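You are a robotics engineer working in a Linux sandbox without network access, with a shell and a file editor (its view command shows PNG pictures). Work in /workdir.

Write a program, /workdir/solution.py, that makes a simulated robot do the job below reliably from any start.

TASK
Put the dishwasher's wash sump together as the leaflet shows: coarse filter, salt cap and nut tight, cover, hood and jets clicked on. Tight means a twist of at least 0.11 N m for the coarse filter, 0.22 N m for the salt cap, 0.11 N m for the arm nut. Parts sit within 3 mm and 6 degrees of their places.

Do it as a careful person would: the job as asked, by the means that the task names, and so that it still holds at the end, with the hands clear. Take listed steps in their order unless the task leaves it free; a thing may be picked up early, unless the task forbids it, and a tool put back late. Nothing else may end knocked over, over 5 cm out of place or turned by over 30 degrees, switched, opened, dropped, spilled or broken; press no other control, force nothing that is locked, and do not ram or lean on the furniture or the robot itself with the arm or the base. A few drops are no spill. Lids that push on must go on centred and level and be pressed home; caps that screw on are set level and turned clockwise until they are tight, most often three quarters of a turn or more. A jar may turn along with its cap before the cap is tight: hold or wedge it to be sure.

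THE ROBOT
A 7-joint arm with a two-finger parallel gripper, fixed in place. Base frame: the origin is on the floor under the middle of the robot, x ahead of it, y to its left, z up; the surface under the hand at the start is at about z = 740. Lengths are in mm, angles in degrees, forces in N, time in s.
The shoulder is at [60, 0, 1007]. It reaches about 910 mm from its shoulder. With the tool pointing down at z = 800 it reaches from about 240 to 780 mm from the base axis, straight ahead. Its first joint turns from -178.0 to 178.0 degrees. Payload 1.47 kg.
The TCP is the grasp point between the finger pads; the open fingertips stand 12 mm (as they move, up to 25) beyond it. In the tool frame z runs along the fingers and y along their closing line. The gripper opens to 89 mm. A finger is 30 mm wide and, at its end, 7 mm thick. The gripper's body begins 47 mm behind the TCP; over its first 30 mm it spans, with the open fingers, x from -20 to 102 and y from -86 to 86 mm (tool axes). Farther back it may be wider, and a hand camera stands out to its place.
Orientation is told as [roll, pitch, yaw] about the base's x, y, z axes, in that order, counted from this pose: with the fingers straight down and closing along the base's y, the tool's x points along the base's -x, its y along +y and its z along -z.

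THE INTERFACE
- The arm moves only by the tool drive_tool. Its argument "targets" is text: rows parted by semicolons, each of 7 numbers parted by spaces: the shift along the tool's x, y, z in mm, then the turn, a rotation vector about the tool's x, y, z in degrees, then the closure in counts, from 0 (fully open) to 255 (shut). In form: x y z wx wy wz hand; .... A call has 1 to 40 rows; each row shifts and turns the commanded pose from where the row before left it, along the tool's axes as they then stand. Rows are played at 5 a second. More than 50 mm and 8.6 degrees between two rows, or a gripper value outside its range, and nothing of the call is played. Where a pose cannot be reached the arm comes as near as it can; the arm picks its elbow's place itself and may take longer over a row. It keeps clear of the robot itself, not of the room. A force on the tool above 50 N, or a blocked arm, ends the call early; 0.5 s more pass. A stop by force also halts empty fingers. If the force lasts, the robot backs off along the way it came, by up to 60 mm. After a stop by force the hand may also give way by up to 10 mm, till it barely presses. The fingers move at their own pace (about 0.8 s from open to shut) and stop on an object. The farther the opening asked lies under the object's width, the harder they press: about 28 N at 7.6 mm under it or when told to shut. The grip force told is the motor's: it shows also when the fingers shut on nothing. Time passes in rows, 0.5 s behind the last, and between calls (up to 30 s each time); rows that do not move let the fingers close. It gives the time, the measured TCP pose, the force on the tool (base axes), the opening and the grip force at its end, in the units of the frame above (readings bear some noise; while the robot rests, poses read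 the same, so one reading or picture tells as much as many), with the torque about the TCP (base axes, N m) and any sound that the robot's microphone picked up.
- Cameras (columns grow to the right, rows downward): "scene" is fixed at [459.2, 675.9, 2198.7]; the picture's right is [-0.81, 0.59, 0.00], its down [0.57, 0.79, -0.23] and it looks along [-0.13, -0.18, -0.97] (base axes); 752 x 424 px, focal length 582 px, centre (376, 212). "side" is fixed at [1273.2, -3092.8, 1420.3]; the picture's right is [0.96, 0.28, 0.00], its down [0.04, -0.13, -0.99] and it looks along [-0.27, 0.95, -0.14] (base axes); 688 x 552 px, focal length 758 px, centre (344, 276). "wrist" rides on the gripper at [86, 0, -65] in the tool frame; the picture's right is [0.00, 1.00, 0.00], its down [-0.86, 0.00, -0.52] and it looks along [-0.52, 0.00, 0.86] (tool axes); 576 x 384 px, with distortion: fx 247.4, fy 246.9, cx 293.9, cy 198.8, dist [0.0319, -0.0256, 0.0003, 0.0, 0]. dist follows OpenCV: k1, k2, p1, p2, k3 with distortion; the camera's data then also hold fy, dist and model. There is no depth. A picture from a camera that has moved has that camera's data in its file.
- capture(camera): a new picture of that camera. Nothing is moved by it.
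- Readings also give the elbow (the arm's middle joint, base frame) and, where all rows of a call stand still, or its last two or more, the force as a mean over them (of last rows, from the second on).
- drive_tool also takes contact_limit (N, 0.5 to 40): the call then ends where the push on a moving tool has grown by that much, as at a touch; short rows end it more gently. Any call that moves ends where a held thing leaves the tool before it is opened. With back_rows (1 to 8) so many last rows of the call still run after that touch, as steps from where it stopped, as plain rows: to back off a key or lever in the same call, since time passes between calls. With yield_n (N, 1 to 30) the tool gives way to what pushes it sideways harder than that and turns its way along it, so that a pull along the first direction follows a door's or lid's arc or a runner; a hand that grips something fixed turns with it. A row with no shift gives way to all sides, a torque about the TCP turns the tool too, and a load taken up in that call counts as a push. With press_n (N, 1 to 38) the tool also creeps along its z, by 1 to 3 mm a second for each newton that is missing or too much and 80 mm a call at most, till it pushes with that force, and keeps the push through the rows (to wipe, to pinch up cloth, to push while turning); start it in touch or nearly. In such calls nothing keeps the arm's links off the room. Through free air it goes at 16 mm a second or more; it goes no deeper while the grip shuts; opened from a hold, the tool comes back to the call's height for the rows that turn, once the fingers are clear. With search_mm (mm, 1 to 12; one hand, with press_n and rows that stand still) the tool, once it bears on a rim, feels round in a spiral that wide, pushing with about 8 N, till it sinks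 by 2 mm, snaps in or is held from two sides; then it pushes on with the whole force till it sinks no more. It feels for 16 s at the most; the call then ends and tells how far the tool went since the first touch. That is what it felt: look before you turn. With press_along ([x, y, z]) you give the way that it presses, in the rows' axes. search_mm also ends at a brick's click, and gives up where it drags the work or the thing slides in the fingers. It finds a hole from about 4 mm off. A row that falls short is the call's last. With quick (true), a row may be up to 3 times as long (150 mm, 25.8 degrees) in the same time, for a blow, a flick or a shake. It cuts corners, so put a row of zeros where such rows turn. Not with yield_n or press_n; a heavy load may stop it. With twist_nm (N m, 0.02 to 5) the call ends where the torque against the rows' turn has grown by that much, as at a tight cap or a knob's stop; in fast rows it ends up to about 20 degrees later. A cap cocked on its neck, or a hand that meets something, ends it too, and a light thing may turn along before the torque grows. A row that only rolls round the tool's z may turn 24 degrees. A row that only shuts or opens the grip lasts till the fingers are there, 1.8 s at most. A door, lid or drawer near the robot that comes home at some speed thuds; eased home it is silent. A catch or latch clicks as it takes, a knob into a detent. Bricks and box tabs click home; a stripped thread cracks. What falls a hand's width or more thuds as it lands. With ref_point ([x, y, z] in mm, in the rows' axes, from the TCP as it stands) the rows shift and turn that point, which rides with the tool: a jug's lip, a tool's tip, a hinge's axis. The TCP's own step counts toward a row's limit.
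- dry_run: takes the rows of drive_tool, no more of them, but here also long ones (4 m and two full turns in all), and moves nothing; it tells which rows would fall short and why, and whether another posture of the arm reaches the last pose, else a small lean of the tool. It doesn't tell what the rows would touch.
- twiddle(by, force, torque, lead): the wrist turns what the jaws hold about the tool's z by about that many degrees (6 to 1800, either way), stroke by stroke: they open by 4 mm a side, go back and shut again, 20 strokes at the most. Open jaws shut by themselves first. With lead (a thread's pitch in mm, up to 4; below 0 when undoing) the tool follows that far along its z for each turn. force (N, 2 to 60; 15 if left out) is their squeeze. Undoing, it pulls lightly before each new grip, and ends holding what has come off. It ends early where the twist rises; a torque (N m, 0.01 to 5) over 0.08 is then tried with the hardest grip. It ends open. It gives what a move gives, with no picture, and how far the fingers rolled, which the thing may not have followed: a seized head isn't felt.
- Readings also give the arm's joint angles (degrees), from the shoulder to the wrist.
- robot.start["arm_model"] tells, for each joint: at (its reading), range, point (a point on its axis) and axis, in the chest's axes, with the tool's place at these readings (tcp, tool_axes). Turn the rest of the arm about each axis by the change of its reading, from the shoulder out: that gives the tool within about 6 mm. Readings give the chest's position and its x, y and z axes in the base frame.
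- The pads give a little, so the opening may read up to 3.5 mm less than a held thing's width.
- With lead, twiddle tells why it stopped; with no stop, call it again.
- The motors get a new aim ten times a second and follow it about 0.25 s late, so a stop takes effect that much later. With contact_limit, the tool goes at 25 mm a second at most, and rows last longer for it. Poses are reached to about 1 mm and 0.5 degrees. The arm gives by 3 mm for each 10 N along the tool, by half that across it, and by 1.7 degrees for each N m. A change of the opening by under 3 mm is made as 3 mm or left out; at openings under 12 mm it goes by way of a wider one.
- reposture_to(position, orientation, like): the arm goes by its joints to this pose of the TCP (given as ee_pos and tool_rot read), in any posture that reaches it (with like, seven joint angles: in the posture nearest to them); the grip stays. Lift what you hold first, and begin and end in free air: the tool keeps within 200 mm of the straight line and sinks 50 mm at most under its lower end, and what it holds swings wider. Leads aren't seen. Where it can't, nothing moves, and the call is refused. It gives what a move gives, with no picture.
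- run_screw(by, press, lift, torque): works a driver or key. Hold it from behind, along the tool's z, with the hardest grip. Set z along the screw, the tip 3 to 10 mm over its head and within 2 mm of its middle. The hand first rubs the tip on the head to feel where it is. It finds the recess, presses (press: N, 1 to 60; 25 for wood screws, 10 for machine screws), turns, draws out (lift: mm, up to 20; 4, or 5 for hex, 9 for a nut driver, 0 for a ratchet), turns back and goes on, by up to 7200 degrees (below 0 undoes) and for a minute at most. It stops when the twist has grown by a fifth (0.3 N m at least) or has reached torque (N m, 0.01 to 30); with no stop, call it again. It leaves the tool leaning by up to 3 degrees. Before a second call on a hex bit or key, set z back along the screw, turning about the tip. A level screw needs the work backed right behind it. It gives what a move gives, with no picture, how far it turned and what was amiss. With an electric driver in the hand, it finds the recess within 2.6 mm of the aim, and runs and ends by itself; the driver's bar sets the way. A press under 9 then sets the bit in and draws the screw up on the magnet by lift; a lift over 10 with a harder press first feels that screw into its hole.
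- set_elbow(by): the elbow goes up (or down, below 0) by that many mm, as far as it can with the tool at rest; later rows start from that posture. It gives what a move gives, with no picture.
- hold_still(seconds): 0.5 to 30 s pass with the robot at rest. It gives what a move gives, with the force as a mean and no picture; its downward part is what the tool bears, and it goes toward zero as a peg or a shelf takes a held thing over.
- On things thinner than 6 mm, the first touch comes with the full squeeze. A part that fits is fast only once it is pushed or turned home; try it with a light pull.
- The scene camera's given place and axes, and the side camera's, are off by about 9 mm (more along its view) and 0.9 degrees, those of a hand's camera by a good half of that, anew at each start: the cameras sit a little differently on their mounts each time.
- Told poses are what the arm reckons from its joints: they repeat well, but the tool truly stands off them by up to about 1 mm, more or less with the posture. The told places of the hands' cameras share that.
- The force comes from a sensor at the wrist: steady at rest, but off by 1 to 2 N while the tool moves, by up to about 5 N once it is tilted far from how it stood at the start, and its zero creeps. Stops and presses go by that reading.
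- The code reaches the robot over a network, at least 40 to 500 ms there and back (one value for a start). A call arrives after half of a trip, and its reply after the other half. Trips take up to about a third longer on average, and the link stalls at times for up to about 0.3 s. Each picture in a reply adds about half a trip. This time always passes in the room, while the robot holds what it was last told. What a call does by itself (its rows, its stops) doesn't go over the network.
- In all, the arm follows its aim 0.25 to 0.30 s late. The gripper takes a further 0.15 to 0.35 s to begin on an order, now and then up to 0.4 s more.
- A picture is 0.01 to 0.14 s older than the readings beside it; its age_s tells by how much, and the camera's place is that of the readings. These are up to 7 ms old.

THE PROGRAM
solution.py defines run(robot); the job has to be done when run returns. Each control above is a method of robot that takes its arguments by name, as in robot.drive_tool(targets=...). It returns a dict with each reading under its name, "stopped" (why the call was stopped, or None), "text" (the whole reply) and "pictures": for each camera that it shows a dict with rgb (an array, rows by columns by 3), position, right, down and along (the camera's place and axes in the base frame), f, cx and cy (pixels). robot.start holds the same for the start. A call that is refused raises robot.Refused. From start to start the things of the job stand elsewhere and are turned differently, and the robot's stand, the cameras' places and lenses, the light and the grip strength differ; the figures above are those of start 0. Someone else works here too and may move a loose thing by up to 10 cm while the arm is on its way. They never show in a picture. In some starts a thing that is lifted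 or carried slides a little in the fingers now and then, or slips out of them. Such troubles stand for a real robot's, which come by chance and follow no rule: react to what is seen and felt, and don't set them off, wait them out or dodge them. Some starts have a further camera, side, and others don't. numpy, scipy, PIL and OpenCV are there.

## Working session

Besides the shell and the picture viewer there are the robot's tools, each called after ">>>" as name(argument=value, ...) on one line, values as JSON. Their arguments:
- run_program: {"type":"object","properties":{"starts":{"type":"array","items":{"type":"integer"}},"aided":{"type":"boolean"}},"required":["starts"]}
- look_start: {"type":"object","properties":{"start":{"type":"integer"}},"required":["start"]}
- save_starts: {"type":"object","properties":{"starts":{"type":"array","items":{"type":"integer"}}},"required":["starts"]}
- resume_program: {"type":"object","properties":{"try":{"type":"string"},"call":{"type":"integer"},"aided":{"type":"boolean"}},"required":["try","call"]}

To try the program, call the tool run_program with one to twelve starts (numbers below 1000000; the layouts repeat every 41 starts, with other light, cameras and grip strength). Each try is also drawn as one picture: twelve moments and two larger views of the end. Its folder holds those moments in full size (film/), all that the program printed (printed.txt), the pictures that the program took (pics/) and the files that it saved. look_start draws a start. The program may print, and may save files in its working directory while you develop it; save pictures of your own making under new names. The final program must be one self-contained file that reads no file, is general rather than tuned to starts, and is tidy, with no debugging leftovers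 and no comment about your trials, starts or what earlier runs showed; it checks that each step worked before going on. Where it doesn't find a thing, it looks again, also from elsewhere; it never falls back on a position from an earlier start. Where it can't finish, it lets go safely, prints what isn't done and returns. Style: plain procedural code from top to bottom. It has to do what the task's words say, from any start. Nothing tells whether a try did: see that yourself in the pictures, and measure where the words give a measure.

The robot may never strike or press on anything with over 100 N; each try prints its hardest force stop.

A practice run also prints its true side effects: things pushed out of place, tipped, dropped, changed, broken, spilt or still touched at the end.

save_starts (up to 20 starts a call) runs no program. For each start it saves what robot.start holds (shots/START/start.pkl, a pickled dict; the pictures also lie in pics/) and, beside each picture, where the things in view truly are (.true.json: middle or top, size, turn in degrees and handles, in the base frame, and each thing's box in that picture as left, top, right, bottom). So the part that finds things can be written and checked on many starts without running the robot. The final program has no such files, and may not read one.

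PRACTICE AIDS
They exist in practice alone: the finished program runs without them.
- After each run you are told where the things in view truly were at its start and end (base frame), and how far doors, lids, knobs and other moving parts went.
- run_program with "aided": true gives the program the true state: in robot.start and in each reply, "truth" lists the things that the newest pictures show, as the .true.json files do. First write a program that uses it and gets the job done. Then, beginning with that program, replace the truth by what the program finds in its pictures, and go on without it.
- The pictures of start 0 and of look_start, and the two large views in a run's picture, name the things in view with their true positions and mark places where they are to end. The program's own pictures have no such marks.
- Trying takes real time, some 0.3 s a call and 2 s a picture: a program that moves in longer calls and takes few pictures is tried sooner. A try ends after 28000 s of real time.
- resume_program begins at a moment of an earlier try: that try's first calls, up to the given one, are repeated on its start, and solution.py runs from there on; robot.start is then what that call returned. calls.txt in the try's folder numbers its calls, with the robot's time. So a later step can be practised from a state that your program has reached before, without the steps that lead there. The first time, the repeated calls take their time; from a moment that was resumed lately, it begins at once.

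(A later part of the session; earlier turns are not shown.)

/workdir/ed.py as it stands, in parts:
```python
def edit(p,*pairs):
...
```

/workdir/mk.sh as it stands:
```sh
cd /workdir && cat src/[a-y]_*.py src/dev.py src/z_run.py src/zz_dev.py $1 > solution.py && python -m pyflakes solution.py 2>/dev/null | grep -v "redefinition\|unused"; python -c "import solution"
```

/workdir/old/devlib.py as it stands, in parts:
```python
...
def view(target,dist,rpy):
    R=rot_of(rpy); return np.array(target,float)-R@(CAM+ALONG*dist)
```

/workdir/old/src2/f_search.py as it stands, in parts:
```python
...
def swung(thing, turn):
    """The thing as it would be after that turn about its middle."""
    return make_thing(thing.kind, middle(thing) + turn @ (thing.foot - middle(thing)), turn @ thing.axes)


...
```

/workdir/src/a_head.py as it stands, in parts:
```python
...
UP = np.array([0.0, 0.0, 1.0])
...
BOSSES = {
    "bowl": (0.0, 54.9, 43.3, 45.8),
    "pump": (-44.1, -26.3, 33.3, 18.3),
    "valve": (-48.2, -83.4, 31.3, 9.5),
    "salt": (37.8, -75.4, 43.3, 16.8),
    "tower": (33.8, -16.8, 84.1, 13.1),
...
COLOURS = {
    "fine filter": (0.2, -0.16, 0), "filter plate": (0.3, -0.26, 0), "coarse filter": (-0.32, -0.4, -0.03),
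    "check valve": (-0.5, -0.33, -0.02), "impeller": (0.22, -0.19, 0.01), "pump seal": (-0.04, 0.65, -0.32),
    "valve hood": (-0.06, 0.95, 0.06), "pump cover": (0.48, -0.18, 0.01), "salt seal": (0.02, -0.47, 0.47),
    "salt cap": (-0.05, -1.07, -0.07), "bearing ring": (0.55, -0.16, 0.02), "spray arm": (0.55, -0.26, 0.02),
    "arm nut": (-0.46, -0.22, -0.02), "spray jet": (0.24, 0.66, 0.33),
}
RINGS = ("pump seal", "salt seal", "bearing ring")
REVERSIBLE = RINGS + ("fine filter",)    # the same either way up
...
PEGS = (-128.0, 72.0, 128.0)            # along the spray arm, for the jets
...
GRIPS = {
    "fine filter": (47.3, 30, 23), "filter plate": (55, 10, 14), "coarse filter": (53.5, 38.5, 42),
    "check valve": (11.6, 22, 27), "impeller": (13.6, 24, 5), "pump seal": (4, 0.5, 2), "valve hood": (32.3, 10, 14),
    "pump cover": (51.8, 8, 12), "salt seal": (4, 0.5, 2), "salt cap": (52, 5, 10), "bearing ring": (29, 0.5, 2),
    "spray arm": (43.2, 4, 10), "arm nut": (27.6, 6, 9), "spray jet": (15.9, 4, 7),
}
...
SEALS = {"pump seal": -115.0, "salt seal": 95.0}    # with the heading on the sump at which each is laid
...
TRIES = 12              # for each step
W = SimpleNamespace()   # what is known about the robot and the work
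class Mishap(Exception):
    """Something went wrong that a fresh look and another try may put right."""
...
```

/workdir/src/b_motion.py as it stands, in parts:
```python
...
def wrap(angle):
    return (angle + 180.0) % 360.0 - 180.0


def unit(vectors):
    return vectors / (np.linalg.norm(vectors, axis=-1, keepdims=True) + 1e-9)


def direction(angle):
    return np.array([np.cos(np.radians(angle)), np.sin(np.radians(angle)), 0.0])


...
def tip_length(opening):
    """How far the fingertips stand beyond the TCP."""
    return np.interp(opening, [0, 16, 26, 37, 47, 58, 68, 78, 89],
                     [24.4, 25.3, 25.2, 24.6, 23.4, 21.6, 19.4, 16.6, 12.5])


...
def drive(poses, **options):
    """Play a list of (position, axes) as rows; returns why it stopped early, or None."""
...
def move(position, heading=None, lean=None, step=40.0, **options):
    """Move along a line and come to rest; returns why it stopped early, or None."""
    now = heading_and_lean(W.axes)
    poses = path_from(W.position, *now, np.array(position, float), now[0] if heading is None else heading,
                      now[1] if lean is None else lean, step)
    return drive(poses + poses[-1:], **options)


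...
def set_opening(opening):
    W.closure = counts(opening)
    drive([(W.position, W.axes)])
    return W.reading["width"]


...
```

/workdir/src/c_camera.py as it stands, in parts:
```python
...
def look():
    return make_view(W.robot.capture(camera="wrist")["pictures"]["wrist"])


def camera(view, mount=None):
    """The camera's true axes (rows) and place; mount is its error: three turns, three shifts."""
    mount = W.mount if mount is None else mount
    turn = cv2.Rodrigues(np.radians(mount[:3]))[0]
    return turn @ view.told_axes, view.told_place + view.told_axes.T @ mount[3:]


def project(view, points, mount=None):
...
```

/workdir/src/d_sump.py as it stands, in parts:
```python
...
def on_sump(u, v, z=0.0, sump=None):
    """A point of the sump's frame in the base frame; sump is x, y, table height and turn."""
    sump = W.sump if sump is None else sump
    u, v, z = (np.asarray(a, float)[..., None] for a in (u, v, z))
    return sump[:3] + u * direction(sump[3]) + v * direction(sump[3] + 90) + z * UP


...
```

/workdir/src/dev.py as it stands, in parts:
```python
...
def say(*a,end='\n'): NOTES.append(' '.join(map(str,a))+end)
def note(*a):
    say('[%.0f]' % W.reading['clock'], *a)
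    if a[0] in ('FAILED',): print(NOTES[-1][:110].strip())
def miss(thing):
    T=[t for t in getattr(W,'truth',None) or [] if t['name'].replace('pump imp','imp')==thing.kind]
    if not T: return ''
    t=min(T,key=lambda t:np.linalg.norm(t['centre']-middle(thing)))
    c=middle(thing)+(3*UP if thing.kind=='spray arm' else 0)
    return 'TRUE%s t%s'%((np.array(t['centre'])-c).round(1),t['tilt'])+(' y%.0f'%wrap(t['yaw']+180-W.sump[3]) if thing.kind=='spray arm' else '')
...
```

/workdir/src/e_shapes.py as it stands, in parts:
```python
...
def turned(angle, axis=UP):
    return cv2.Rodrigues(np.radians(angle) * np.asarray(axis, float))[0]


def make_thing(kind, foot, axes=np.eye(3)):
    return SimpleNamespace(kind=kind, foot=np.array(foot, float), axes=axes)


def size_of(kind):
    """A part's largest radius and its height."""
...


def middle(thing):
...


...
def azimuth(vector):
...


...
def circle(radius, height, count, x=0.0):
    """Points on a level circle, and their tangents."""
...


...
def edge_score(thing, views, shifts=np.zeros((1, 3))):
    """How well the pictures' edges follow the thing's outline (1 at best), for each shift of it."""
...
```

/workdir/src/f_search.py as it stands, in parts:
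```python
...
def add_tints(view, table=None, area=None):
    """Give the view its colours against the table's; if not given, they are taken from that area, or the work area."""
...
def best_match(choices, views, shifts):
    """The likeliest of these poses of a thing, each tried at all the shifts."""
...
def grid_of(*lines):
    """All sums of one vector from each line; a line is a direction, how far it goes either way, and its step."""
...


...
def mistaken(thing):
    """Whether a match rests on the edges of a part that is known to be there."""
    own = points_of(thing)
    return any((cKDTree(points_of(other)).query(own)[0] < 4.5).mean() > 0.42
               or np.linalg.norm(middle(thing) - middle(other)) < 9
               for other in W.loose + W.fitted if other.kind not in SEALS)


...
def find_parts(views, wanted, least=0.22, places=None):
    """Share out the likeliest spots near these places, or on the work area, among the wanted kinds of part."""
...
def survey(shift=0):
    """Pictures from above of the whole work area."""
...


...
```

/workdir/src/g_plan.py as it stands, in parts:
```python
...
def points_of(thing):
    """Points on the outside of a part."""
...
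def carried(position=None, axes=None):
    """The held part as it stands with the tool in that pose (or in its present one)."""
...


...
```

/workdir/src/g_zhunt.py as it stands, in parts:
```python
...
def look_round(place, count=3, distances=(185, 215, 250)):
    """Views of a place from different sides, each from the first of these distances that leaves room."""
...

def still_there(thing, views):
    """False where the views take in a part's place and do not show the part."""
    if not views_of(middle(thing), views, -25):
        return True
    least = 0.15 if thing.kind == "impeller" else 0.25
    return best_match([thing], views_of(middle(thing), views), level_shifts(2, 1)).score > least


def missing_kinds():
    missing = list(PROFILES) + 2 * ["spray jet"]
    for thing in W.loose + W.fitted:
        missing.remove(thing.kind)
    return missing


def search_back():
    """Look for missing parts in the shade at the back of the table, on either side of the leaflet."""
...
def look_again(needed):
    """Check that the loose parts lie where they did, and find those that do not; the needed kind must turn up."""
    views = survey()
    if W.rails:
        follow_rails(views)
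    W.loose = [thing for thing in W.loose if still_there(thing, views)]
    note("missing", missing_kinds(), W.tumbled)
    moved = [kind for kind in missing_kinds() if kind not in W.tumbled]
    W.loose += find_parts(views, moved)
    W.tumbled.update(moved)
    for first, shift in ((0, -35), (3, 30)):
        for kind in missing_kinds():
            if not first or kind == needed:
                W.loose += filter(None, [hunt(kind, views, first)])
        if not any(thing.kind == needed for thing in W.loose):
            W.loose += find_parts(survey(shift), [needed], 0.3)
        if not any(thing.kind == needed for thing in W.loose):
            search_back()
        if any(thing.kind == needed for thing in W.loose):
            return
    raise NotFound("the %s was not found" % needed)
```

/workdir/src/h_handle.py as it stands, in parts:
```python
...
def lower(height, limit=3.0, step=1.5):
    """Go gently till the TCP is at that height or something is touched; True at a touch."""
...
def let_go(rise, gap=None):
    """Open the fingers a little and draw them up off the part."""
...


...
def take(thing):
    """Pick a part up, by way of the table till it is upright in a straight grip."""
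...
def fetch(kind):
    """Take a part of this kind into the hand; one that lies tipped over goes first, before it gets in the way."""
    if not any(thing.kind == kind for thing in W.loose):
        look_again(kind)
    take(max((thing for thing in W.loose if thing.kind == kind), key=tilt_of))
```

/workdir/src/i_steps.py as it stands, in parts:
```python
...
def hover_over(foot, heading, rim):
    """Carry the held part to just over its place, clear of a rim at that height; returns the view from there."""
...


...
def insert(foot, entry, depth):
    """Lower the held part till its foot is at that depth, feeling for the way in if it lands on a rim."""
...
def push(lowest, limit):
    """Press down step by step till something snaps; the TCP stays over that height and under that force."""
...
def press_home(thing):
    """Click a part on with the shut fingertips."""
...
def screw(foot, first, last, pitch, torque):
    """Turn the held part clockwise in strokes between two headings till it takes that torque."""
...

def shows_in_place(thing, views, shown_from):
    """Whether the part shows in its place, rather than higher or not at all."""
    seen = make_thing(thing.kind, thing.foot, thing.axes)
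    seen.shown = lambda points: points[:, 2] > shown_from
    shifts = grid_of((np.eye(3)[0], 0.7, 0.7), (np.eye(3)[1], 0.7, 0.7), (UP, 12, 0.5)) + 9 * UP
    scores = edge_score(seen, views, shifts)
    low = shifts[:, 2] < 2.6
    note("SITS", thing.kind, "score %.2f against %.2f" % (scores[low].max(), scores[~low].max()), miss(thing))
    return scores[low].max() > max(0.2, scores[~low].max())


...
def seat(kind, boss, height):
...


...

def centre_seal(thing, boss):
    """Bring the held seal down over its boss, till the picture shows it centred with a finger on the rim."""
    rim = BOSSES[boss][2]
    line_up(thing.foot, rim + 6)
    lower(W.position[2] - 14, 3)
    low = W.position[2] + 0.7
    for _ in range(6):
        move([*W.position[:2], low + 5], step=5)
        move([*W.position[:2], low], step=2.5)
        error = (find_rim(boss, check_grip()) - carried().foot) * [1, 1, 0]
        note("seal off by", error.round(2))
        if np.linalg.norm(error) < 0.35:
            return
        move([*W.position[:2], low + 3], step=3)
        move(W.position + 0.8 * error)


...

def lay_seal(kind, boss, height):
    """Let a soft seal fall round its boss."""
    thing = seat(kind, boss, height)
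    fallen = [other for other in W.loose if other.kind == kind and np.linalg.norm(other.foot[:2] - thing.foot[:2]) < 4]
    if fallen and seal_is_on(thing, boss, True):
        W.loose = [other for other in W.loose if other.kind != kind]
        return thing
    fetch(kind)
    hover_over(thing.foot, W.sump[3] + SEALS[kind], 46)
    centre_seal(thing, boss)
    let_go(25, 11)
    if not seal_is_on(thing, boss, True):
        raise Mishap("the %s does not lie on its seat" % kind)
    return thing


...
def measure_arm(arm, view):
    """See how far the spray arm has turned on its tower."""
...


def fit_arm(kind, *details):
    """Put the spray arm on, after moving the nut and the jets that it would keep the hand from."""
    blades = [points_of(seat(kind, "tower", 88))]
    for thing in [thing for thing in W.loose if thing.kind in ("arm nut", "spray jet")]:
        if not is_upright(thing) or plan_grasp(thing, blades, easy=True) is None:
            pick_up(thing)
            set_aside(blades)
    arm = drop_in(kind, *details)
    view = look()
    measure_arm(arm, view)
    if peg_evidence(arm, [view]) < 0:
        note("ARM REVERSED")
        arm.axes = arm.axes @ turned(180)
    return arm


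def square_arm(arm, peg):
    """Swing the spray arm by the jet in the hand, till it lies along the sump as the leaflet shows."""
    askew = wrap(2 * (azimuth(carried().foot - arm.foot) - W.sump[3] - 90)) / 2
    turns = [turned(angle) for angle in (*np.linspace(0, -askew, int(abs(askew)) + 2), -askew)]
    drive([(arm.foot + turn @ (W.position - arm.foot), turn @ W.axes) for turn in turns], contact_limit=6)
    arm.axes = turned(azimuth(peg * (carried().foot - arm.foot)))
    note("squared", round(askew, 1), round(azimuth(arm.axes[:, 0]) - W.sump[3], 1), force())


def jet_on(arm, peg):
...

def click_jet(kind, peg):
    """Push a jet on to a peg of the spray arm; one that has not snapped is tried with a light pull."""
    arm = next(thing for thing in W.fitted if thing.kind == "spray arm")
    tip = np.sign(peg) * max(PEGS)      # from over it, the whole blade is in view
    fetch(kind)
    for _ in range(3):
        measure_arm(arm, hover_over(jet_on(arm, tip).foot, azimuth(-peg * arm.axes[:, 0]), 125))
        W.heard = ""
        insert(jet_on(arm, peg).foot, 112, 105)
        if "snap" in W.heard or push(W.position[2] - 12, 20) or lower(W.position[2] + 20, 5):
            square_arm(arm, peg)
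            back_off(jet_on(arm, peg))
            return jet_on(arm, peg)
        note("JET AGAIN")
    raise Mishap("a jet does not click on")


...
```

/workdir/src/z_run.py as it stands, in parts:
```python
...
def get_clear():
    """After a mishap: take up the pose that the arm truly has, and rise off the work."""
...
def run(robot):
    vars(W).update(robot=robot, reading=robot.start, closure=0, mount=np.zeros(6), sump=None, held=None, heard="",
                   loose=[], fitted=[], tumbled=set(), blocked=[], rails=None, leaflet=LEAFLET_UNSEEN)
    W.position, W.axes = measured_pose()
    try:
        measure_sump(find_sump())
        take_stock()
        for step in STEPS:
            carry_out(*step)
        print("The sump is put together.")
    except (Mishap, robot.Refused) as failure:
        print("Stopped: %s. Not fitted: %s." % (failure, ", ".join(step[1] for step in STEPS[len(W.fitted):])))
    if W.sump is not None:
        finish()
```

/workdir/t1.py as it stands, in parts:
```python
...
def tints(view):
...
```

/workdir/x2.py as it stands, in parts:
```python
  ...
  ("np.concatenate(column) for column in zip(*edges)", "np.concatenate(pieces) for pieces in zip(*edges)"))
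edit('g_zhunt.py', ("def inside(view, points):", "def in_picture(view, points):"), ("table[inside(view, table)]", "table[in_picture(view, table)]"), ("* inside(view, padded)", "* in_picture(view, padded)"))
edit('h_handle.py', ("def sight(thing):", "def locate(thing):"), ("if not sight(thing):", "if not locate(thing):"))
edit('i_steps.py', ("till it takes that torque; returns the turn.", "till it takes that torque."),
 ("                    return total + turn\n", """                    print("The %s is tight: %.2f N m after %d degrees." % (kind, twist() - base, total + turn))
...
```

```bash
cd /workdir; cat src/e_shapes.py; cat e46.py e40.py; cat final.py
```

```text
# ---------------------------------------------------------------- matching shapes to pictures

def turned(angle, axis=UP):
    return cv2.Rodrigues(np.radians(angle) * np.asarray(axis, float))[0]


def make_thing(kind, foot, axes=np.eye(3)):
    return SimpleNamespace(kind=kind, foot=np.array(foot, float), axes=axes)


def size_of(kind):
    """A part's largest radius and its height."""
    return np.max(PROFILES[kind], axis=0)


def middle(thing):
    return thing.foot + size_of(thing.kind)[1] / 2 * thing.axes[:, 2]


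def tilt_of(thing):
    return np.degrees(np.arccos(np.clip(thing.axes[2, 2], -1, 1)))


def azimuth(vector):
    return np.degrees(np.arctan2(vector[1], vector[0]))


def swung(thing, turn):
    """The thing as it would be after that turn about its middle."""
    return make_thing(thing.kind, middle(thing) + turn @ (thing.foot - middle(thing)), turn @ thing.axes)


def pointed(thing, way):
    """The thing as it would be after the least turn that points its axis that way."""
    return swung(thing, Rotation.align_vectors([way], [thing.axes[:, 2]])[0].as_matrix())


def flipped(thing):
    return swung(thing, turned(180, thing.axes[:, 0]))


def circle(radius, height, count, x=0.0):
    """Points on a level circle, and their tangents."""
    angles = np.linspace(0, 2 * np.pi, count, endpoint=False)
    outward = np.column_stack([np.cos(angles), np.sin(angles), 0 * angles])
    return radius * outward + [x, 0, height], np.cross(UP, outward)


@lru_cache(maxsize=None)
def section(kind):
    """The inside of a part's half section, as a picture with 4 pixels to the mm."""
    inside = np.zeros((260, 260), np.uint8)
    cv2.fillPoly(inside, [np.round((np.array(PROFILES[kind]) + [0, 2]) * 64).astype(np.int32)], 1, shift=4)
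    inside[:, :2] = inside[:, 2:3]
    return cv2.erode(inside, np.ones((3, 3), np.uint8))


def shows(kind, points, sight):
    """Which points of a part its own body does not hide from an eye in that direction."""
    ray = points[:, None] + sight * np.arange(0.7, 2 * max(size_of(kind)), 1.0)[:, None]
    rows, columns = (ray[..., 2] + 2) * 4 + 0.5, np.hypot(ray[..., 0], ray[..., 1]) * 4 + 0.5
    return ~section(kind)[np.clip(rows.astype(int), 0, 259), np.clip(columns.astype(int), 0, 259)].any(1)


@lru_cache(maxsize=None)
def round_outline(kind, slope, distance):
    """What an eye toward +x sees of a round part: edge points, their tangents and surface points."""
    eye = size_of(kind)[1] / 2 * UP + distance * np.array([np.cos(np.radians(slope)), 0, np.sin(np.radians(slope))])
    corners, edges, skin = np.array(PROFILES[kind], float), [], []
    for (r, z), (dr, dz) in zip(corners, np.roll(corners, -1, axis=0) - corners):
        if r > 0:
            edges.append(circle(r, z, int(np.clip(2 * r, 12, 48))))
        cosine = (dz * r + dr * (eye[2] - z)) / (dz * eye[0] + 1e-9)
        if dz > 3 and r > 0 and abs(cosine) < 1:
            for side in (-1, 1):
                outward = np.array([cosine, side * np.sqrt(1 - cosine ** 2), 0])
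                steps = np.linspace(0, 1, int(dz / 3) + 2)[1:-1, None]
                edges.append(((r + steps * dr) * outward + (z + steps * dz) * UP,
                              np.tile((dr * outward + dz * UP) / np.hypot(dr, dz), (len(steps), 1))))
        if r + dr / 2 > 2 and dz >= -0.5:
            skin.append(circle(r + dr / 2, z + dz / 2, 16)[0])
    points, tangents = (np.concatenate(pieces) for pieces in zip(*edges))
    skin = np.concatenate(skin)
    seen = shows(kind, points, unit(eye - points)[:, None])
    return points[seen], tangents[seen], skin[shows(kind, skin, unit(eye - skin)[:, None])]


@lru_cache(maxsize=None)
def blade_outline():
    """Edge points and tangents of the spray arm's blades, nozzles and pegs."""
    x = np.r_[-136:-25:4.0, 28:137:4.0]
    edges = [(np.column_stack([x, side * (20.3 - 0.0636 * abs(x)), 0 * x + 16]),
              np.column_stack([1 + 0 * x, -side * 0.0636 * np.sign(x), 0 * x])) for side in (-1, 1)]
    edges += [circle(1.8, 16, 8, x) for x in NOZZLES] + [circle(4.3, 24, 14, x) for x in PEGS]
    return tuple(np.concatenate(pieces) for pieces in zip(*edges))


def rail_points(rails, lines):
    """Points on top of the rails that the rings come on, in lines at these distances from their middle."""
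    along, across = np.meshgrid(np.arange(-108, 109, 4), lines)
    return rails.foot + np.column_stack([along.ravel(), across.ravel()]) @ rails.axes.T[:2] + RAIL_HEIGHT * UP


def outline(thing, view):
    """The thing's edge points, their tangents and its surface points that face the view."""
    if thing.kind == "rails":
        return rail_points(thing, (-11.2, -5.2, 5.2, 11.2)), thing.axes[:, 0], None
    eye = (camera(view)[1] - middle(thing)) @ thing.axes
    slope = np.degrees(np.arctan2(eye[2], np.hypot(*eye[:2])))
    distance = 1.2 ** round(np.log(np.linalg.norm(eye)) / np.log(1.2))
    shape = round_outline(thing.kind, min(2 * round(slope / 2), 89), distance)
    facing = thing.axes @ turned(np.degrees(np.arctan2(eye[1], eye[0])))
    points, tangents, skin = (part @ facing.T for part in shape)
    if thing.kind == "spray arm":
        on_top = points @ thing.axes[:, 2] > 9
        points, tangents = (np.concatenate([hub[on_top], blade @ thing.axes.T])
                            for hub, blade in zip((points, tangents), blade_outline()))
    if hasattr(thing, "shown"):
        keep = thing.shown(points @ thing.axes)
        points, tangents = points[keep], tangents[keep]
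    return thing.foot + points, tangents, thing.foot + skin


def shifted_pixels(view, points, shifts):
    pixels = project(view, points)
    slopes = np.stack([project(view, points + step) - pixels for step in np.eye(3)])
    return pixels + (shifts @ slopes.reshape(3, -1)).reshape(len(shifts), -1, 2)


def edge_score(thing, views, shifts=np.zeros((1, 3))):
    """How well the pictures' edges follow the thing's outline (1 at best), for each shift of it."""
    total = seen = count = 0
    for view in views:
        points, tangents, _ = outline(thing, view)
        along = project(view, points + 0.1 * tangents) - project(view, points)
        angle = 2 * np.arctan2(along[:, 1], along[:, 0])
        values = sample(view.edges, shifted_pixels(view, points, shifts))
        total = total + values[..., 0] @ np.cos(angle) + values[..., 1] @ np.sin(angle)
        seen, count = seen + values[..., 2].sum(1), max(count, len(points))
    return total / np.maximum(seen + 0.1 * count, 0.5 * count)


def level_shifts(span, step):
    u, v = np.meshgrid(*2 * [np.arange(-span, span + 0.01, step)])
    return on_sump(u.ravel(), v.ravel()) - W.sump[:3]


def refine(thing, views, shifts, turns=(), spans=(2.5, 1.5, 1.5)):
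    """Fit the thing's pose to the pictures' edges, along and about the given directions only."""
    twists = np.array([[*shift, 0, 0, 0] for shift in shifts] + [[0, 0, 0, *np.radians(turn)] for turn in turns])
    for span in spans:
        centre, rows, errors = middle(thing), [], []
        for view in views:
            points, tangents, _ = outline(thing, view)
            found, normals, strength = find_edges(view, points, tangents, UP, 0, span)
            pixels, good = project(view, points), strength > 0.15
            moved = points + twists[:, None, :3] + np.cross(twists[:, None, 3:], points - centre)
            rows.append(((project(view, moved) - pixels) * normals).sum(2).T[good])
            errors.append(((found - pixels) * normals).sum(1)[good])
        rows, errors, step = np.concatenate(rows), np.concatenate(errors), np.zeros(len(twists))
        for _ in range(6):
            weighted = rows.T / (1 + ((errors - rows @ step) / (0.3 * span)) ** 2)
            step = np.linalg.solve(weighted @ rows + 0.3 * np.eye(len(twists)), weighted @ errors)
        shift, turn = np.split(step @ twists, 2)
        turn = cv2.Rodrigues(turn)[0]
        thing.foot, thing.axes = centre + shift + turn @ (thing.foot - centre), turn @ thing.axes
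    thing.score = edge_score(thing, views)[0]
    return thing
STEPS = STEPS[10:]
true_square = square_arm
def yaw(t):
    look(); J=[np.array(x['centre']) for x in W.truth if x['name']=='spray jet' and x['centre'][2]>845]
    c=min(J,key=lambda c:np.linalg.norm(c[:2]-W.position[:2])) if J else None
    say(t, '-' if c is None else '%.1f'%(wrap(2*(azimuth(c-on_sump(*BOSSES['tower'][:2]))-W.sump[3]-90))/2), end=' | ')
def square_arm(arm, peg):
    yaw('YAW before'); true_square(arm, peg); yaw('YAW squared')
    thing, W.held = carried(), None
    set_opening(W.grip_width+8); yaw('open')
    drive(5*[(W.position,W.axes)]); yaw('wait')
    go(path_from(W.position, *heading_and_lean(W.axes), W.position + 34 * UP, *heading_and_lean(W.axes), 12)); yaw('up')
    drive(10*[(W.position,W.axes)]); yaw('wait'); say('')
true_back_off = back_off
def back_off(thing, gap=None):
    if thing.kind != 'spray jet': true_back_off(thing, gap)
STEPS = STEPS[10:]
import glob,re
text=''.join(open(f).read() for f in sorted(glob.glob('/workdir/src/[a-y]_*.py'))+['/workdir/src/z_run.py'])
lines=[l for l in text.split('\n') if not re.match(r'\s*((if .*: )?(note|say)\(|W\.tag = )',l)]
text='\n'.join(lines)
text=re.sub(r'\n+(# -{20,} .*)\n+',r'\n\n\n\1\n\n',text)
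open('/workdir/solution.py','w').write(text)
```

```bash
cd /workdir; cat src/g_plan.py; cat e43.py | head -40
```

```text
# ---------------------------------------------------------------- keeping clear of things

def column(boss, radius, top, bore):
    """Points on the side of an upright cylinder round a boss, and on its top as far in as the bore."""
    count = max(8, int(radius))
    rings = [circle(radius, z, count)[0] for z in np.arange(top, 0, -10.0)]
    rings += [circle(r, top, count)[0] for r in np.arange(radius - 8, bore, -8.0)]
    return np.concatenate(rings) + on_sump(*BOSSES[boss][:2])


def block(u0, u1, v0, v1, top, spacing):
    """Points on a block that stands on the table, square to the sump."""
    u, v, z = np.meshgrid(*(np.linspace(a, b, int((b - a) / spacing) + 2) for a, b in ((u0, u1), (v0, v1), (0, top))))
    skin = (u == u0) | (u == u1) | (v == v0) | (v == v1) | (z == top)
    return on_sump(u[skin], v[skin], z[skin])


def points_of(thing):
    """Points on the outside of a part."""
    radius, height = size_of(thing.kind)
    corners = [corner for corner in PROFILES[thing.kind] if corner[0] > 0]
    corners += [((r + r2) / 2, (z + z2) / 2) for (r, z), (r2, z2) in zip(corners, corners[1:])
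                if max(abs(r2 - r), z2 - z) > 12]
    points = [circle(r, z, max(12, int(r)))[0] for r, z in corners] + [circle(radius / 2, height, 6)[0]]
    if thing.kind == "impeller":
        points.append(circle(16, 14, 16)[0])
    if thing.kind == "spray arm":
        points += [[[x, side * (20.5 - 0.064 * abs(x)), z] for x in np.linspace(-145, 145, 37)
                    for side in (-1, 1) for z in (0, 16)], [[x, 0, 24] for x in PEGS]]
    return thing.foot + np.concatenate(points) @ thing.axes.T


def room_points():
    """The sump, the leaflet, the rails, the walls and the neighbouring kit."""
    points = [column(*sizes) for sizes in COLUMNS] + [block(*sizes) for sizes in BLOCKS]
    u, v, turn = W.leaflet
    along, up, back = np.meshgrid(np.linspace(-212, 212, 36), np.linspace(0, 265, 24), [0, 0.5, 1])
    keep = (back == 0) | (abs(along) == 212)
    depth = 0.51 * up + back * (193 - 0.728 * up)
    points.append(on_sump(u, v) + depth[keep, None] * direction(W.sump[3] + turn)
                  + along[keep, None] * direction(W.sump[3] + turn + 90) + up[keep, None] * UP)
    if W.rails:
        points.append(rail_points(W.rails, (-11, 0, 11)))
    return np.concatenate(points)


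def obstacles(but=None):
    return np.concatenate([room_points()] + [points_of(thing) for thing in W.loose + W.fitted if thing is not but])


def hand_boxes(opening):
    """The hand as boxes in the tool's frame, on the +y side: lowest and highest corners."""
    y, tip = opening / 2, tip_length(opening)
    return np.array([[[-15.5, y, tip - 41], [15.5, y + 7.5, tip]],
                     [[-9, y, tip - 41], [9, y + 14, tip - 9]],
                     [[-17, y, tip - 60], [17, y + 24, tip - 41]],
                     [[-20, 0, -77], [20, y + 42, tip - 55]],
                     [[-20, 0, -110], [102, 52, -47]],
                     [[-48, 0, -260], [48, 62, -77]],
                     [[-70, 0, -320], [70, 70, -200]]])


def clearance(points, position, axes, openings):
    """The least distance between the hand, at any of these openings, and the points."""
    local = (points - position) @ axes
    local[:, 1] = abs(local[:, 1])
    local = local[(local[:, 0] > -90) & (local[:, 0] < 125) & (local[:, 1] < 110) & (local[:, 2] < 50)]
    boxes = np.concatenate([hand_boxes(opening) for opening in openings])
    outside = np.maximum(boxes[:, None, 0] - local, local - boxes[:, None, 1])
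    return (np.linalg.norm(np.maximum(outside, 0), axis=2) + np.minimum(outside.max(2), 0)).min(initial=20.0)


def carried(position=None, axes=None):
    """The held part as it stands with the tool in that pose (or in its present one)."""
    position, axes = measured_pose() if position is None else (position, axes)
    return make_thing(W.held.kind, position + axes @ W.held.foot, axes @ W.held.axes)


def hand_depth(axes, opening):
    """How far the hand reaches under the TCP."""
    tip = tip_length(opening)
    corners = np.array([[-15.5, 0, tip], [15.5, 0, tip], [102, 0, -47], [-20, 0, tip - 55], [-48, 0, -77]])
    return -(corners @ axes[2]).min()


def part_depth(held, axes):
    """How far a held part reaches under the TCP."""
    return -(points_of(held) @ axes[2]).min()


def depth_under_tcp(axes):
    return max(hand_depth(axes, W.reading["width"]), part_depth(W.held, axes) if W.held else 0)


def room_on_way(poses, points, opening):
    """The least clearance of the hand and of what it holds along these poses, up to 10 mm."""
    points = points[points[:, 2] > min(position[2] - depth_under_tcp(axes) for position, axes in poses[::4]) - 15]
    room = min(clearance(points, *pose, [opening]) for pose in poses)
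    if W.held:
        swept = np.concatenate([position + points_of(W.held) @ axes.T for position, axes in poses])
        room = min(room, cKDTree(points).query(swept, distance_upper_bound=20)[0].min())
    return min(room, 10) - 8 * (not all(in_reach(*pose, spare=0) for pose in poses[::2]))


def lifted(position, heading, lean, level):
    """The pose straight over this one at that height, or as near under it as the arm gets."""
    for height in np.arange(level, position[2], -10.0):
        if height < position[2] + 60 or in_reach(np.array([*position[:2], height]), tool_axes(heading, lean), 3):
            return np.array([*position[:2], height]), heading, lean
    return position, heading, lean


def stops_between(start, end, level, detour):
    """The corners of a way at that height or over it; a detour turns the hand in the middle of the arm's reach."""
    start, end = lifted(*start, level), lifted(*end, level)
    if not detour:
        return [start, end]
    angle = bearing((start[0] + end[0]) / 2)
    place = SHOULDER + 400 * direction(angle) + (max(start[0][2], end[0][2], level) - SHOULDER[2]) * UP
    turning = [(place, heading + angle - bearing(position), lean) for position, heading, lean in (start, end)]
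    return [start, *turning, end]


def plan_way(position, heading, lean, opening):
    """The corners of the lowest way to a pose that clears everything, or None."""
    start, points = (W.position, *heading_and_lean(W.axes)), obstacles()
    floor = W.sump[2] + CARRY_HEIGHT + max(depth_under_tcp(W.axes), depth_under_tcp(tool_axes(heading, lean)))
    room, best = min(1, room_on_way([(W.position, W.axes)], points, opening) - 1), None
    for detour in (False, True):
        for level in floor + np.arange(0, 200, 15.0):
            stops = stops_between(start, (position, heading, lean), level, detour)
            poses = [pose for here, there in zip(stops, stops[1:]) for pose in path_from(*here, *there, 12)]
            found = room_on_way(poses, points, opening)
            if found > room + 0.5:
                room, best = found, stops
            if room > 9:
                break
        if room > 6:
            break
    if room < 8 or detour: note("NARROW WAY", room, detour, best is None)
    return best


def travel(position, heading, lean, opening=None):
    """Go up, across and down to a pose."""
    end = (np.array(position, float), heading, lean)
    stops = plan_way(*end, opening or W.reading["width"])
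    if stops is None:
        raise NoWay("there is no clear way for the hand")
    if stops[0][0][2] > W.position[2] + 1:
        go(path_from(W.position, *stops[0][1:], *stops[0], 25))
    if opening is not None:
        W.closure = counts(opening)
    for here, there in zip(stops, stops[1:]):
        poses = path_from(*here, *there, 40)
        leg = int(np.ceil(len(poses) / (1 + abs(bearing(here[0]) - bearing(there[0])) // 35)))
        for first in range(0, len(poses), leg):
            go(poses[first:first + leg])
            raise_elbow()
    if W.position[2] > end[0][2] + 1:
        go(path_from(*stops[-1], *end, 25))


def go(poses):
    """Drive through free air, where any stop is a mishap, unless it only tells of a part that was let go."""
    goal = poses[-1][0], *heading_and_lean(poses[-1][1])
    for _ in range(4):
        stopped = drive(poses)
        if stopped and "left the tool" not in stopped:
            raise Mishap("the arm was stopped: " + stopped)
        if not stopped and np.linalg.norm(measured_pose()[0] - goal[0]) < 6:
            return
        note("SHORT", (measured_pose()[0] - goal[0]).round(1), W.reading["joint angles"])
        W.position, W.axes = measured_pose()
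        poses = path_from(W.position, *heading_and_lean(W.axes), *goal, 15)
    raise Mishap("the arm fell short of its pose")


def pose_margin(points, position, axes, openings):
    """The room round the hand on its way down to a pose; below zero where it cannot get there."""
    if not all(in_reach(position + rise * UP, axes) for rise in (0, 70)):
        return -99.0
    return min(clearance(points, position + rise * UP, axes, openings) for rise in (0, 30, 60))


def withdraw():
    """Rise over the work and take up a well-bent posture, with the camera looking down."""
    heading = bearing(W.sump)
    position = SHOULDER + 430 * direction(heading) + 20 * UP
    try:
        travel(position, heading, LOOK_LEAN)
    finally:
        if W.position[2] > W.sump[2] + 180:
            reposture(position, tool_axes(heading, LOOK_LEAN))
STEPS = [STEPS[5], STEPS[8]]
TRIES = 2
```

```bash
cd /workdir; cat ed.py; cat > p1.py <<'E'
from ed import edit
edit('a_head.py',('''RINGS = ("pump seal"''','''# Where each part belongs: its boss, the height of its foot, and the height over its foot from which it shows there.
SEATS = {
    "fine filter": ("bowl", 12, 28), "filter plate": ("bowl", 39, 4), "coarse filter": ("bowl", 22, 30),
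    "check valve": ("valve", 12, 19), "impeller": ("pump", 12, 21), "pump seal": ("pump", 22, -1),
    "valve hood": ("valve", 21, -1), "pump cover": ("pump", 26, -1), "salt seal": ("salt", 26, -1),
    "salt cap": ("salt", 30, -1), "bearing ring": ("tower", 84, -1), "spray arm": ("tower", 88, -1),
    "arm nut": ("tower", 107, -1),
}
RINGS = ("pump seal"'''))
edit('f_search.py',('''               or np.linalg.norm(middle(thing) - middle(other)) < 9
''','''               or (thing.kind not in SEALS and np.linalg.norm(middle(thing) - middle(other)) < 9)
'''))
edit('g_zhunt.py',('''def still_there(thing, views):''','''def seat(kind):
    """A part as it sits in its place."""
    boss, height, _ = SEATS[kind]
    return make_thing(kind, on_sump(*BOSSES[boss][:2], height), turned(W.sump[3] + 90))


def half_sunk(thing):
    """A part in its place, with only the edges that the sump leaves in view."""
    seen = make_thing(thing.kind, thing.foot, thing.axes)
    seen.shown = lambda points: points[:, 2] > SEATS[thing.kind][2]
    return seen


def rubber_areas(thing, view):
    """How many square mm of a seal show on its seat, and how many elsewhere at its boss."""
    _, warmth, green = COLOURS[thing.kind]
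    rubber = (view.tints[..., 2] / green > 0.45) & (view.tints[..., 1] * warmth > 0)
    radius = size_of(thing.kind)[0] - 2
    scale = view.focal[0] / np.linalg.norm(camera(view)[1] - thing.foot)
    around, seated = np.zeros((2, *rubber.shape), np.uint8)
    outside = np.concatenate([circle(radius + 14, z, 24)[0] for z in (-8, 28)])
    cv2.fillConvexPoly(around, cv2.convexHull(np.round(project(view, thing.foot + outside)).astype(np.int32)), 1)
    ring = np.round(project(view, thing.foot + circle(radius, 1.8, 48)[0])).astype(np.int32)
    cv2.polylines(seated, [ring], True, 1, int(9 * scale))
    return (rubber & (seated > 0)).sum() / scale ** 2, (rubber & (around > seated)).sum() / scale ** 2


def look_in_place(kind):
    """The part, if it has dropped into or on to its own place in the sump; else None."""
    place = seat(kind)
    views = look_round(middle(place))
    if not views:
        return None
    if kind in SEALS:
        note("IN PLACE?", kind, [np.round(rubber_areas(place, view)).tolist() for view in views], miss(place))
        return place if np.median([sum(rubber_areas(place, view)) for view in views]) > 150 else None
    angles = np.arange(-30, 30.1, 1.0) if kind == "spray arm" else [0]
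    shifts = grid_of((np.eye(3)[0], 0.7, 0.7), (np.eye(3)[1], 0.7, 0.7), (UP, 6, 0.5)) + 5 * UP
    thing = best_match([half_sunk(swung(place, turned(angle))) for angle in angles], views, shifts)
    note("IN PLACE?", kind, "score %.2f" % thing.score, (thing.foot - place.foot).round(1), miss(thing))
    return thing if thing.score > 0.36 else None


def still_there(thing, views):'''),
('''        if not any(thing.kind == needed for thing in W.loose):
            W.loose += find_parts(survey(shift), [needed], 0.3)
        if not any(thing.kind == needed for thing in W.loose):
            search_back()
        if any(thing.kind == needed for thing in W.loose):
            return
''','''        if not loose_parts(needed) and needed in SEATS:
            W.loose += filter(None, [look_in_place(needed)])
        if not loose_parts(needed):
            W.loose += find_parts(survey(shift), [needed], 0.3)
        if not loose_parts(needed):
            search_back()
        if loose_parts(needed):
            return
'''),
('''def missing_kinds():''','''def loose_parts(kind):
    return [thing for thing in W.loose if thing.kind == kind]


def missing_kinds():'''))
edit('h_handle.py',('''    if not any(thing.kind == kind for thing in W.loose):
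        look_again(kind)
    take(max((thing for thing in W.loose if thing.kind == kind), key=tilt_of))''','''    if not loose_parts(kind):
        look_again(kind)
    take(max(loose_parts(kind), key=tilt_of))'''))
s=open('src/i_steps.py').read()
a=s.index('def shows_in_place'); b=s.index('def centre_seal')
s=s[:a]+'''def shows_in_place(thing, views):
    """Whether the part shows in its place, rather than higher or not at all."""
    shifts = grid_of((np.eye(3)[0], 0.7, 0.7), (np.eye(3)[1], 0.7, 0.7), (UP, 12, 0.5)) + 9 * UP
    scores = edge_score(half_sunk(thing), views, shifts)
    low = shifts[:, 2] < 2.6
    note("SITS", thing.kind, "score %.2f against %.2f" % (scores[low].max(), scores[~low].max()), miss(thing))
    return scores[low].max() > max(0.2, scores[~low].max())


def confirm(thing):
    """Make sure that a part sits in its place, if need be by looks from other sides."""
    views = [look()]
    if not (shows_in_place(thing, views) or shows_in_place(thing, views + look_round(middle(thing)))):
        W.tumbled.add(thing.kind)
        raise Mishap("the %s does not sit in its place" % thing.kind)


def back_off(thing, gap=None):
    """Let go of the fitted part and rise till it is in full view."""
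    let_go(size_of(thing.kind)[1] - GRIPS[thing.kind][1] + 22, gap)


def drop_in(kind, heading, rim, entry):
    """Fit a part that only has to be lowered into its place."""
    thing = seat(kind)
    for fallen in loose_parts(kind):
        if np.linalg.norm(fallen.foot - thing.foot) < 2.5 and shows_in_place(fallen, look_round(middle(thing))):
            W.loose = [other for other in W.loose if other is not fallen]
            return fallen if kind == "spray arm" else thing
    fetch(kind)
    if kind == "spray arm":
        heading = 90 if W.held.axes[0, 0] > 0 else -90
    hover_over(thing.foot, W.sump[3] + heading, rim)
    insert(thing.foot, entry, SEATS[kind][1])
    back_off(thing)
    if kind == "bearing ring":
        move(W.position + 15 * UP)
    confirm(thing)
    return thing


def click_on(kind, heading):
    """Fit a part that is pushed on till it snaps."""
    thing, (boss, height, _) = seat(kind), SEATS[kind]
    fetch(kind)
    hover_over(thing.foot, W.sump[3] + heading, 46)
    W.heard = ""
    insert(thing.foot, BOSSES[boss][2], height + 1.5)
    snapped = "snap" in W.heard or push(W.position[2] - 3.5, 27)
    back_off(thing)
    if not (snapped or press_home(thing)):
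        raise Mishap("the %s does not click on" % kind)
    confirm(thing)
    return thing


def screw_on(kind, first, last, rim, start, pitch, torque):
    """Fit a part that is set on its thread and turned tight."""
    thing = seat(kind)
    fetch(kind)
    hover_over(thing.foot, W.sump[3] + first, rim)
    insert(thing.foot, rim, start)
    screw(thing.foot, W.sump[3] + first, W.sump[3] + last, pitch, torque)
    back_off(thing)
    confirm(thing)
    return thing


def seal_lies(thing):
    """Look whether all of a seal that shows is down on its seat."""
    down, astray = rubber_areas(thing, add_tints(look(), W.table))
    note("SEAL down %.0f astray %.0f" % (down, astray), miss(thing))
    return down > 250 and astray < 0.08 * down


'''+s[b:]
a=s.index('STEPS = [')
s=s[:a]+'''STEPS = [
    (drop_in, "fine filter", 115, 46, 24),
    (drop_in, "filter plate", 115, 58, 44),
    (screw_on, "coarse filter", 120, -120, 58, 26.7, 4.8, 0.18),
    (drop_in, "check valve", -110, 44, 32),
    (drop_in, "impeller", -120, 44, 34),
    (lay_seal, "pump seal"),
    (click_on, "valve hood", -110),
    (click_on, "pump cover", -125),
    (lay_seal, "salt seal"),
    (screw_on, "salt cap", -45, -128, 46, 36.8, 3.2, 0.33),
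    (drop_in, "bearing ring", 0, 118, 106),
    (fit_arm, "spray arm", 90, 118, 106),
    (screw_on, "arm nut", 130, -130, 118, 113.9, 1.2, 0.18),
    (click_jet, "spray jet", PEGS[0]),
    (click_jet, "spray jet", PEGS[1]),
    (click_jet, "spray jet", PEGS[2]),
]
'''
open('src/i_steps.py','w').write(s)
edit('i_steps.py',('''def lay_seal(kind, boss, height):
    """Let a soft seal fall round its boss."""
    thing = seat(kind, boss, height)
    fallen = [other for other in W.loose if other.kind == kind and np.linalg.norm(other.foot[:2] - thing.foot[:2]) < 4]
''','''def lay_seal(kind):
    """Let a soft seal fall round its boss."""
    thing, boss = seat(kind), SEATS[kind][0]
    fallen = any(np.linalg.norm(other.foot[:2] - thing.foot[:2]) < 4 for other in loose_parts(kind))
'''),('points_of(seat(kind, "tower", 88))','points_of(seat(kind))'))
E
python p1.py && grep -n "seat(" src/*.py; grep -n "def make_view" -A25 src/c_camera.py; cat e44.py | head -20; head -c 600 runs/057*/notes.txt >/dev/null; grep -h YAW runs/057*/notes.txt
```

```text
def edit(p,*pairs):
    p='/workdir/src/'+p; s=open(p).read()
    for a,b in pairs:
        if isinstance(a,tuple):
            i=s.index(a[0]); j=s.index(a[1],i) if a[1] else len(s); s=s[:i]+b+s[j:]
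        else:
            assert a in s,(p,a); s=s.replace(a,b)
    open(p,'w').write(s)
src/g_zhunt.py:175:def seat(kind):
src/g_zhunt.py:204:    place = seat(kind)
src/i_steps.py:128:    thing = seat(kind)
src/i_steps.py:147:    thing, (boss, height, _) = seat(kind), SEATS[kind]
src/i_steps.py:162:    thing = seat(kind)
src/i_steps.py:226:    thing, boss = seat(kind), SEATS[kind][0]
src/i_steps.py:259:    blades = [points_of(seat(kind))]
4:def make_view(picture):
5-    """A picture with the pose that it was taken from, its colour gradients and its edges."""
6-    position, axes = measured_pose()
7-    u, _, vt = np.linalg.svd(np.array([picture["right"], picture["down"], picture["along"]], float))
8-    view = SimpleNamespace(
9-        told_axes=u @ vt, told_place=np.array(picture["position"], float), tcp=position, tool=axes,
10-        focal=np.array([picture["f"], picture["fy"]]), centre=np.array([picture["cx"], picture["cy"]]),
11-        dist=np.array(picture["dist"], float), opening=W.reading["width"], rgb=picture["rgb"])
12-    view.tone = cv2.GaussianBlur(np.sqrt(view.rgb.astype(np.float32) + 5), (0, 0), 0.7)
13-    view.gx, view.gy = cv2.Scharr(view.tone, -1, 1, 0) / 32, cv2.Scharr(view.tone, -1, 0, 1) / 32
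14-    mask_fingers(view)
15-    return view
16-
17-
18-def look():
19-    return make_view(W.robot.capture(camera="wrist")["pictures"]["wrist"])
20-
21-
22-def camera(view, mount=None):
23-    """The camera's true axes (rows) and place; mount is its error: three turns, three shifts."""
24-    mount = W.mount if mount is None else mount
25-    turn = cv2.Rodrigues(np.radians(mount[:3]))[0]
26-    return turn @ view.told_axes, view.told_place + view.told_axes.T @ mount[3:]
27-
28-
29-def project(view, points, mount=None):
def grasp_position(thing, axes):
    width, tips, _ = GRIPS[thing.kind]
    point, slant = thing.foot, axes[2, 0]
    normal, inset = thing.axes[:, 2], W.inset
    point = point + (size_of(thing.kind)[0] - 2) * unit(axes[:, 1] - (axes[:, 1] @ normal) * normal) + axes[:, 1]
    height = max(point[2] + tips - 2.5 * on_rails(thing), W.sump[2] + 0.5) + (15 - inset) * abs(slant)
    return np.array([*point[:2], height]) + np.sign(slant) * inset * axes[:, 0] - tip_length(width) * axes[:, 2]

def run(robot):
    import copy
    D=pickle.load(open('/workdir/runs/049_start131/log.pkl','rb'))
    e=[e for e in D['log'] if 'locate' in e['tag']][0]
    begin(robot)
    for k,y in copy.deepcopy(e['state']).items():
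        if k not in ('position','axes'): setattr(W,k,y)
    W.position, W.axes = measured_pose()
    def true():
        look(); T=[t for t in W.truth if t['name']=='pump seal'][0]
        return np.array(T['centre']), T['tilt']
    heading, lean = heading_and_lean(W.axes); axes=tool_axes(heading,lean); home=np.array([586,292,751.])
3.9:14 YAW before - | [394] squared -0.2 90.4 [ 1.1 -1.5  4.5]
YAW squared - | open 0.5 | wait 0.5 | up 0.5 | wait 0.5 | 
9.7:14 YAW before -1.5 | [444] squared -1.0 89.4 [0.2 0.6 3.3]
YAW squared -0.4 | open -0.4 | wait -0.4 | up 0.2 | wait 0.2 | 
4.4:14 YAW before -0.4 | [496] squared 0.0 90.0 [-1.1  1.2  4.2]
YAW squared -0.4 | open 0.1 | wait 0.1 | up 0.4 | wait 0.4 | 
4.1:12 YAW before - | [347] squared 0.5 90.0 [0.3 1.7 3.3]
YAW squared - | open 0.4 | wait 0.4 | up -0.0 | wait -0.0 | 
8.8:13 YAW before -1.0 | [397] squared -0.8 89.9 [ 0.7 -0.2  3.2]
YAW squared -0.2 | open -0.2 | wait -0.2 | up -0.2 | wait -0.2 | 
4.1:14 YAW before -0.2 | [447] squared -0.5 90.2 [0.6 0.  4.2]
YAW squared -0.2 | open 0.3 | wait 0.3 | up 0.7 | wait 0.7 | 
```

```bash
cd /workdir; cat > p2.py <<'E'
from ed import edit
edit('i_steps.py',('''def click_jet(kind, peg):
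    """Push a jet on to a peg of the spray arm; one that has not snapped is tried with a light pull."""
    arm = next(thing for thing in W.fitted if thing.kind == "spray arm")
    tip = np.sign(peg) * max(PEGS)      # from over it, the whole blade is in view
''','''def fitted_arm():
    return next(thing for thing in W.fitted if thing.kind == "spray arm")


def click_jet(kind, peg):
    """Push a jet on to a peg of the spray arm; one that has not snapped is tried with a light pull."""
    arm = fitted_arm()
    tip = np.sign(peg) * max(PEGS)      # from over it, the whole blade is in view
'''),
('''STEPS = [''','''def nudge_arm(arm):
    """Should the spray arm have swung as its last jet was let go, push it square again with a finger at that jet."""
    width, tips, _ = GRIPS["spray jet"]
    height, play = W.position[2], (W.reading["width"] - width) / 2
    for _ in range(3):
        measure_arm(arm, look())
        askew = off_square(arm.axes[:, 0])
        if abs(askew) < 0.9:
            return
        now = jet_on(arm, PEGS[-1]).foot
        goal = arm.foot + turned(-askew) @ (now - arm.foot)
        move([*now[:2], height])
        if not lower(now[2] + tips + tip_length(width), 3, 4):
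            move([*(goal + play * unit(goal - now))[:2], W.position[2]], step=1, contact_limit=5)
            move([*goal[:2], W.position[2]], step=2)
        move([*W.position[:2], height], step=12)


STEPS = ['''),
('''def square_arm(arm, peg):''','''def off_square(way):
    """The angle between a line and the length of the sump."""
    return wrap(2 * (azimuth(way) - W.sump[3] - 90)) / 2


def square_arm(arm, peg):'''),
('''    askew = wrap(2 * (azimuth(carried().foot - arm.foot) - W.sump[3] - 90)) / 2
''','''    askew = off_square(carried().foot - arm.foot)
'''))
edit('z_run.py',('''        print("The sump is put together.")
''','''        print("The sump is put together.")
        nudge_arm(fitted_arm())
'''),('''        print("Stopped: %s. Not fitted: %s." % (failure, ", ".join(step[1] for step in STEPS[len(W.fitted):])))
''','''        left = ", ".join(step[1] for step in STEPS[len(W.fitted):])
        print("Stopped: %s. Not fitted: %s." % (failure, left or "nothing"))
'''))
E
python p2.py
cat > e47.py <<'E'
import os
ALL=list(STEPS); TRIES=4
PLANS=[([0,1,2],'low',[0,1,2]),([3,4,6],'low',[3,4,6]),([4,5,7],'low',[5,7]),([8,9,10],'low',[8,9,10]),
       ([10,11,12,13,14,15],'low',[11,12]),([4,5,8],'off',[5,8]),([10,11,12,13,14,15],'low',[]),
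       ([0,1,2],'high',[0,1,2]),([3,4,6],'high',[3,4,6])]
def drop():
    kind=W.held.kind
    if kind not in W.todrop: return
    W.todrop.remove(kind); W.held=None
    note('DROP',kind,W.mode)
    set_opening(W.grip_width+8); drive(3*[(W.position,W.axes)])
    W.tumbled.add(kind); get_clear(); look_in_place(kind)
    raise Mishap('dropped %s'%kind)
t_line,t_centre,t_hover,t_carry,t_nudge,t_fitted=line_up,centre_seal,hover_over,carry_out,nudge_arm,fitted_arm
def line_up(foot,entry):
    t_line(foot,entry)
    if W.mode=='low' and W.held.kind not in SEALS: drop()
def centre_seal(thing,boss):
    t_centre(thing,boss)
    if W.mode=='off' and W.held.kind in W.todrop: move(W.position+[2.5,2.5,3])
    drop()
def hover_over(*a):
    v=t_hover(*a)
    if W.mode=='high': drop()
    return v
def carry_out(fit,kind,*d):
    if kind in SEATS: note('EMPTY',kind); look_in_place(kind)
    t_carry(fit,kind,*d)
    note('DONE',kind,miss(W.fitted[-1]))
def fitted_arm():
    return t_fitted() if any(t.kind=='spray arm' for t in W.fitted) else None
def tyaw(tag):
    look(); say('YAW',tag,[round(off_square(direction(t['yaw'])),2) for t in W.truth if t['name']=='spray arm'])
def nudge_arm(arm):
    if arm is None: return
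    tyaw('after jets'); t_nudge(arm); tyaw('after nudge')
    for off in (3,-2,1.5,-4):
        W.sump=W.sump+[0,0,0,off]; t_nudge(arm); W.sump=W.sump-[0,0,0,off]
        tyaw('set %s'%off); t_nudge(arm); tyaw('after nudge')
d_run=run
def run(robot):
    global STEPS
    for i in range(99):
        try: os.close(os.open('/workdir/cache/claim%d'%i,os.O_CREAT|os.O_EXCL)); break
        except FileExistsError: pass
    steps,W.mode,dr=PLANS[i%len(PLANS)]
    STEPS=[ALL[k] for k in steps]; W.todrop=[ALL[k][1] for k in dr]
    print('PLAN',i)
    d_run(robot)
E
rm -f cache/claim*; sh mk.sh e47.py; grep -n "W.sump =" src/*.py
```

```text
src/d_sump.py:72:        W.mount, W.sump = fit.x[:6], fit.x[6:]
src/d_sump.py:89:    W.mount, W.sump = fit.x[:6], fit.x[6:]
```

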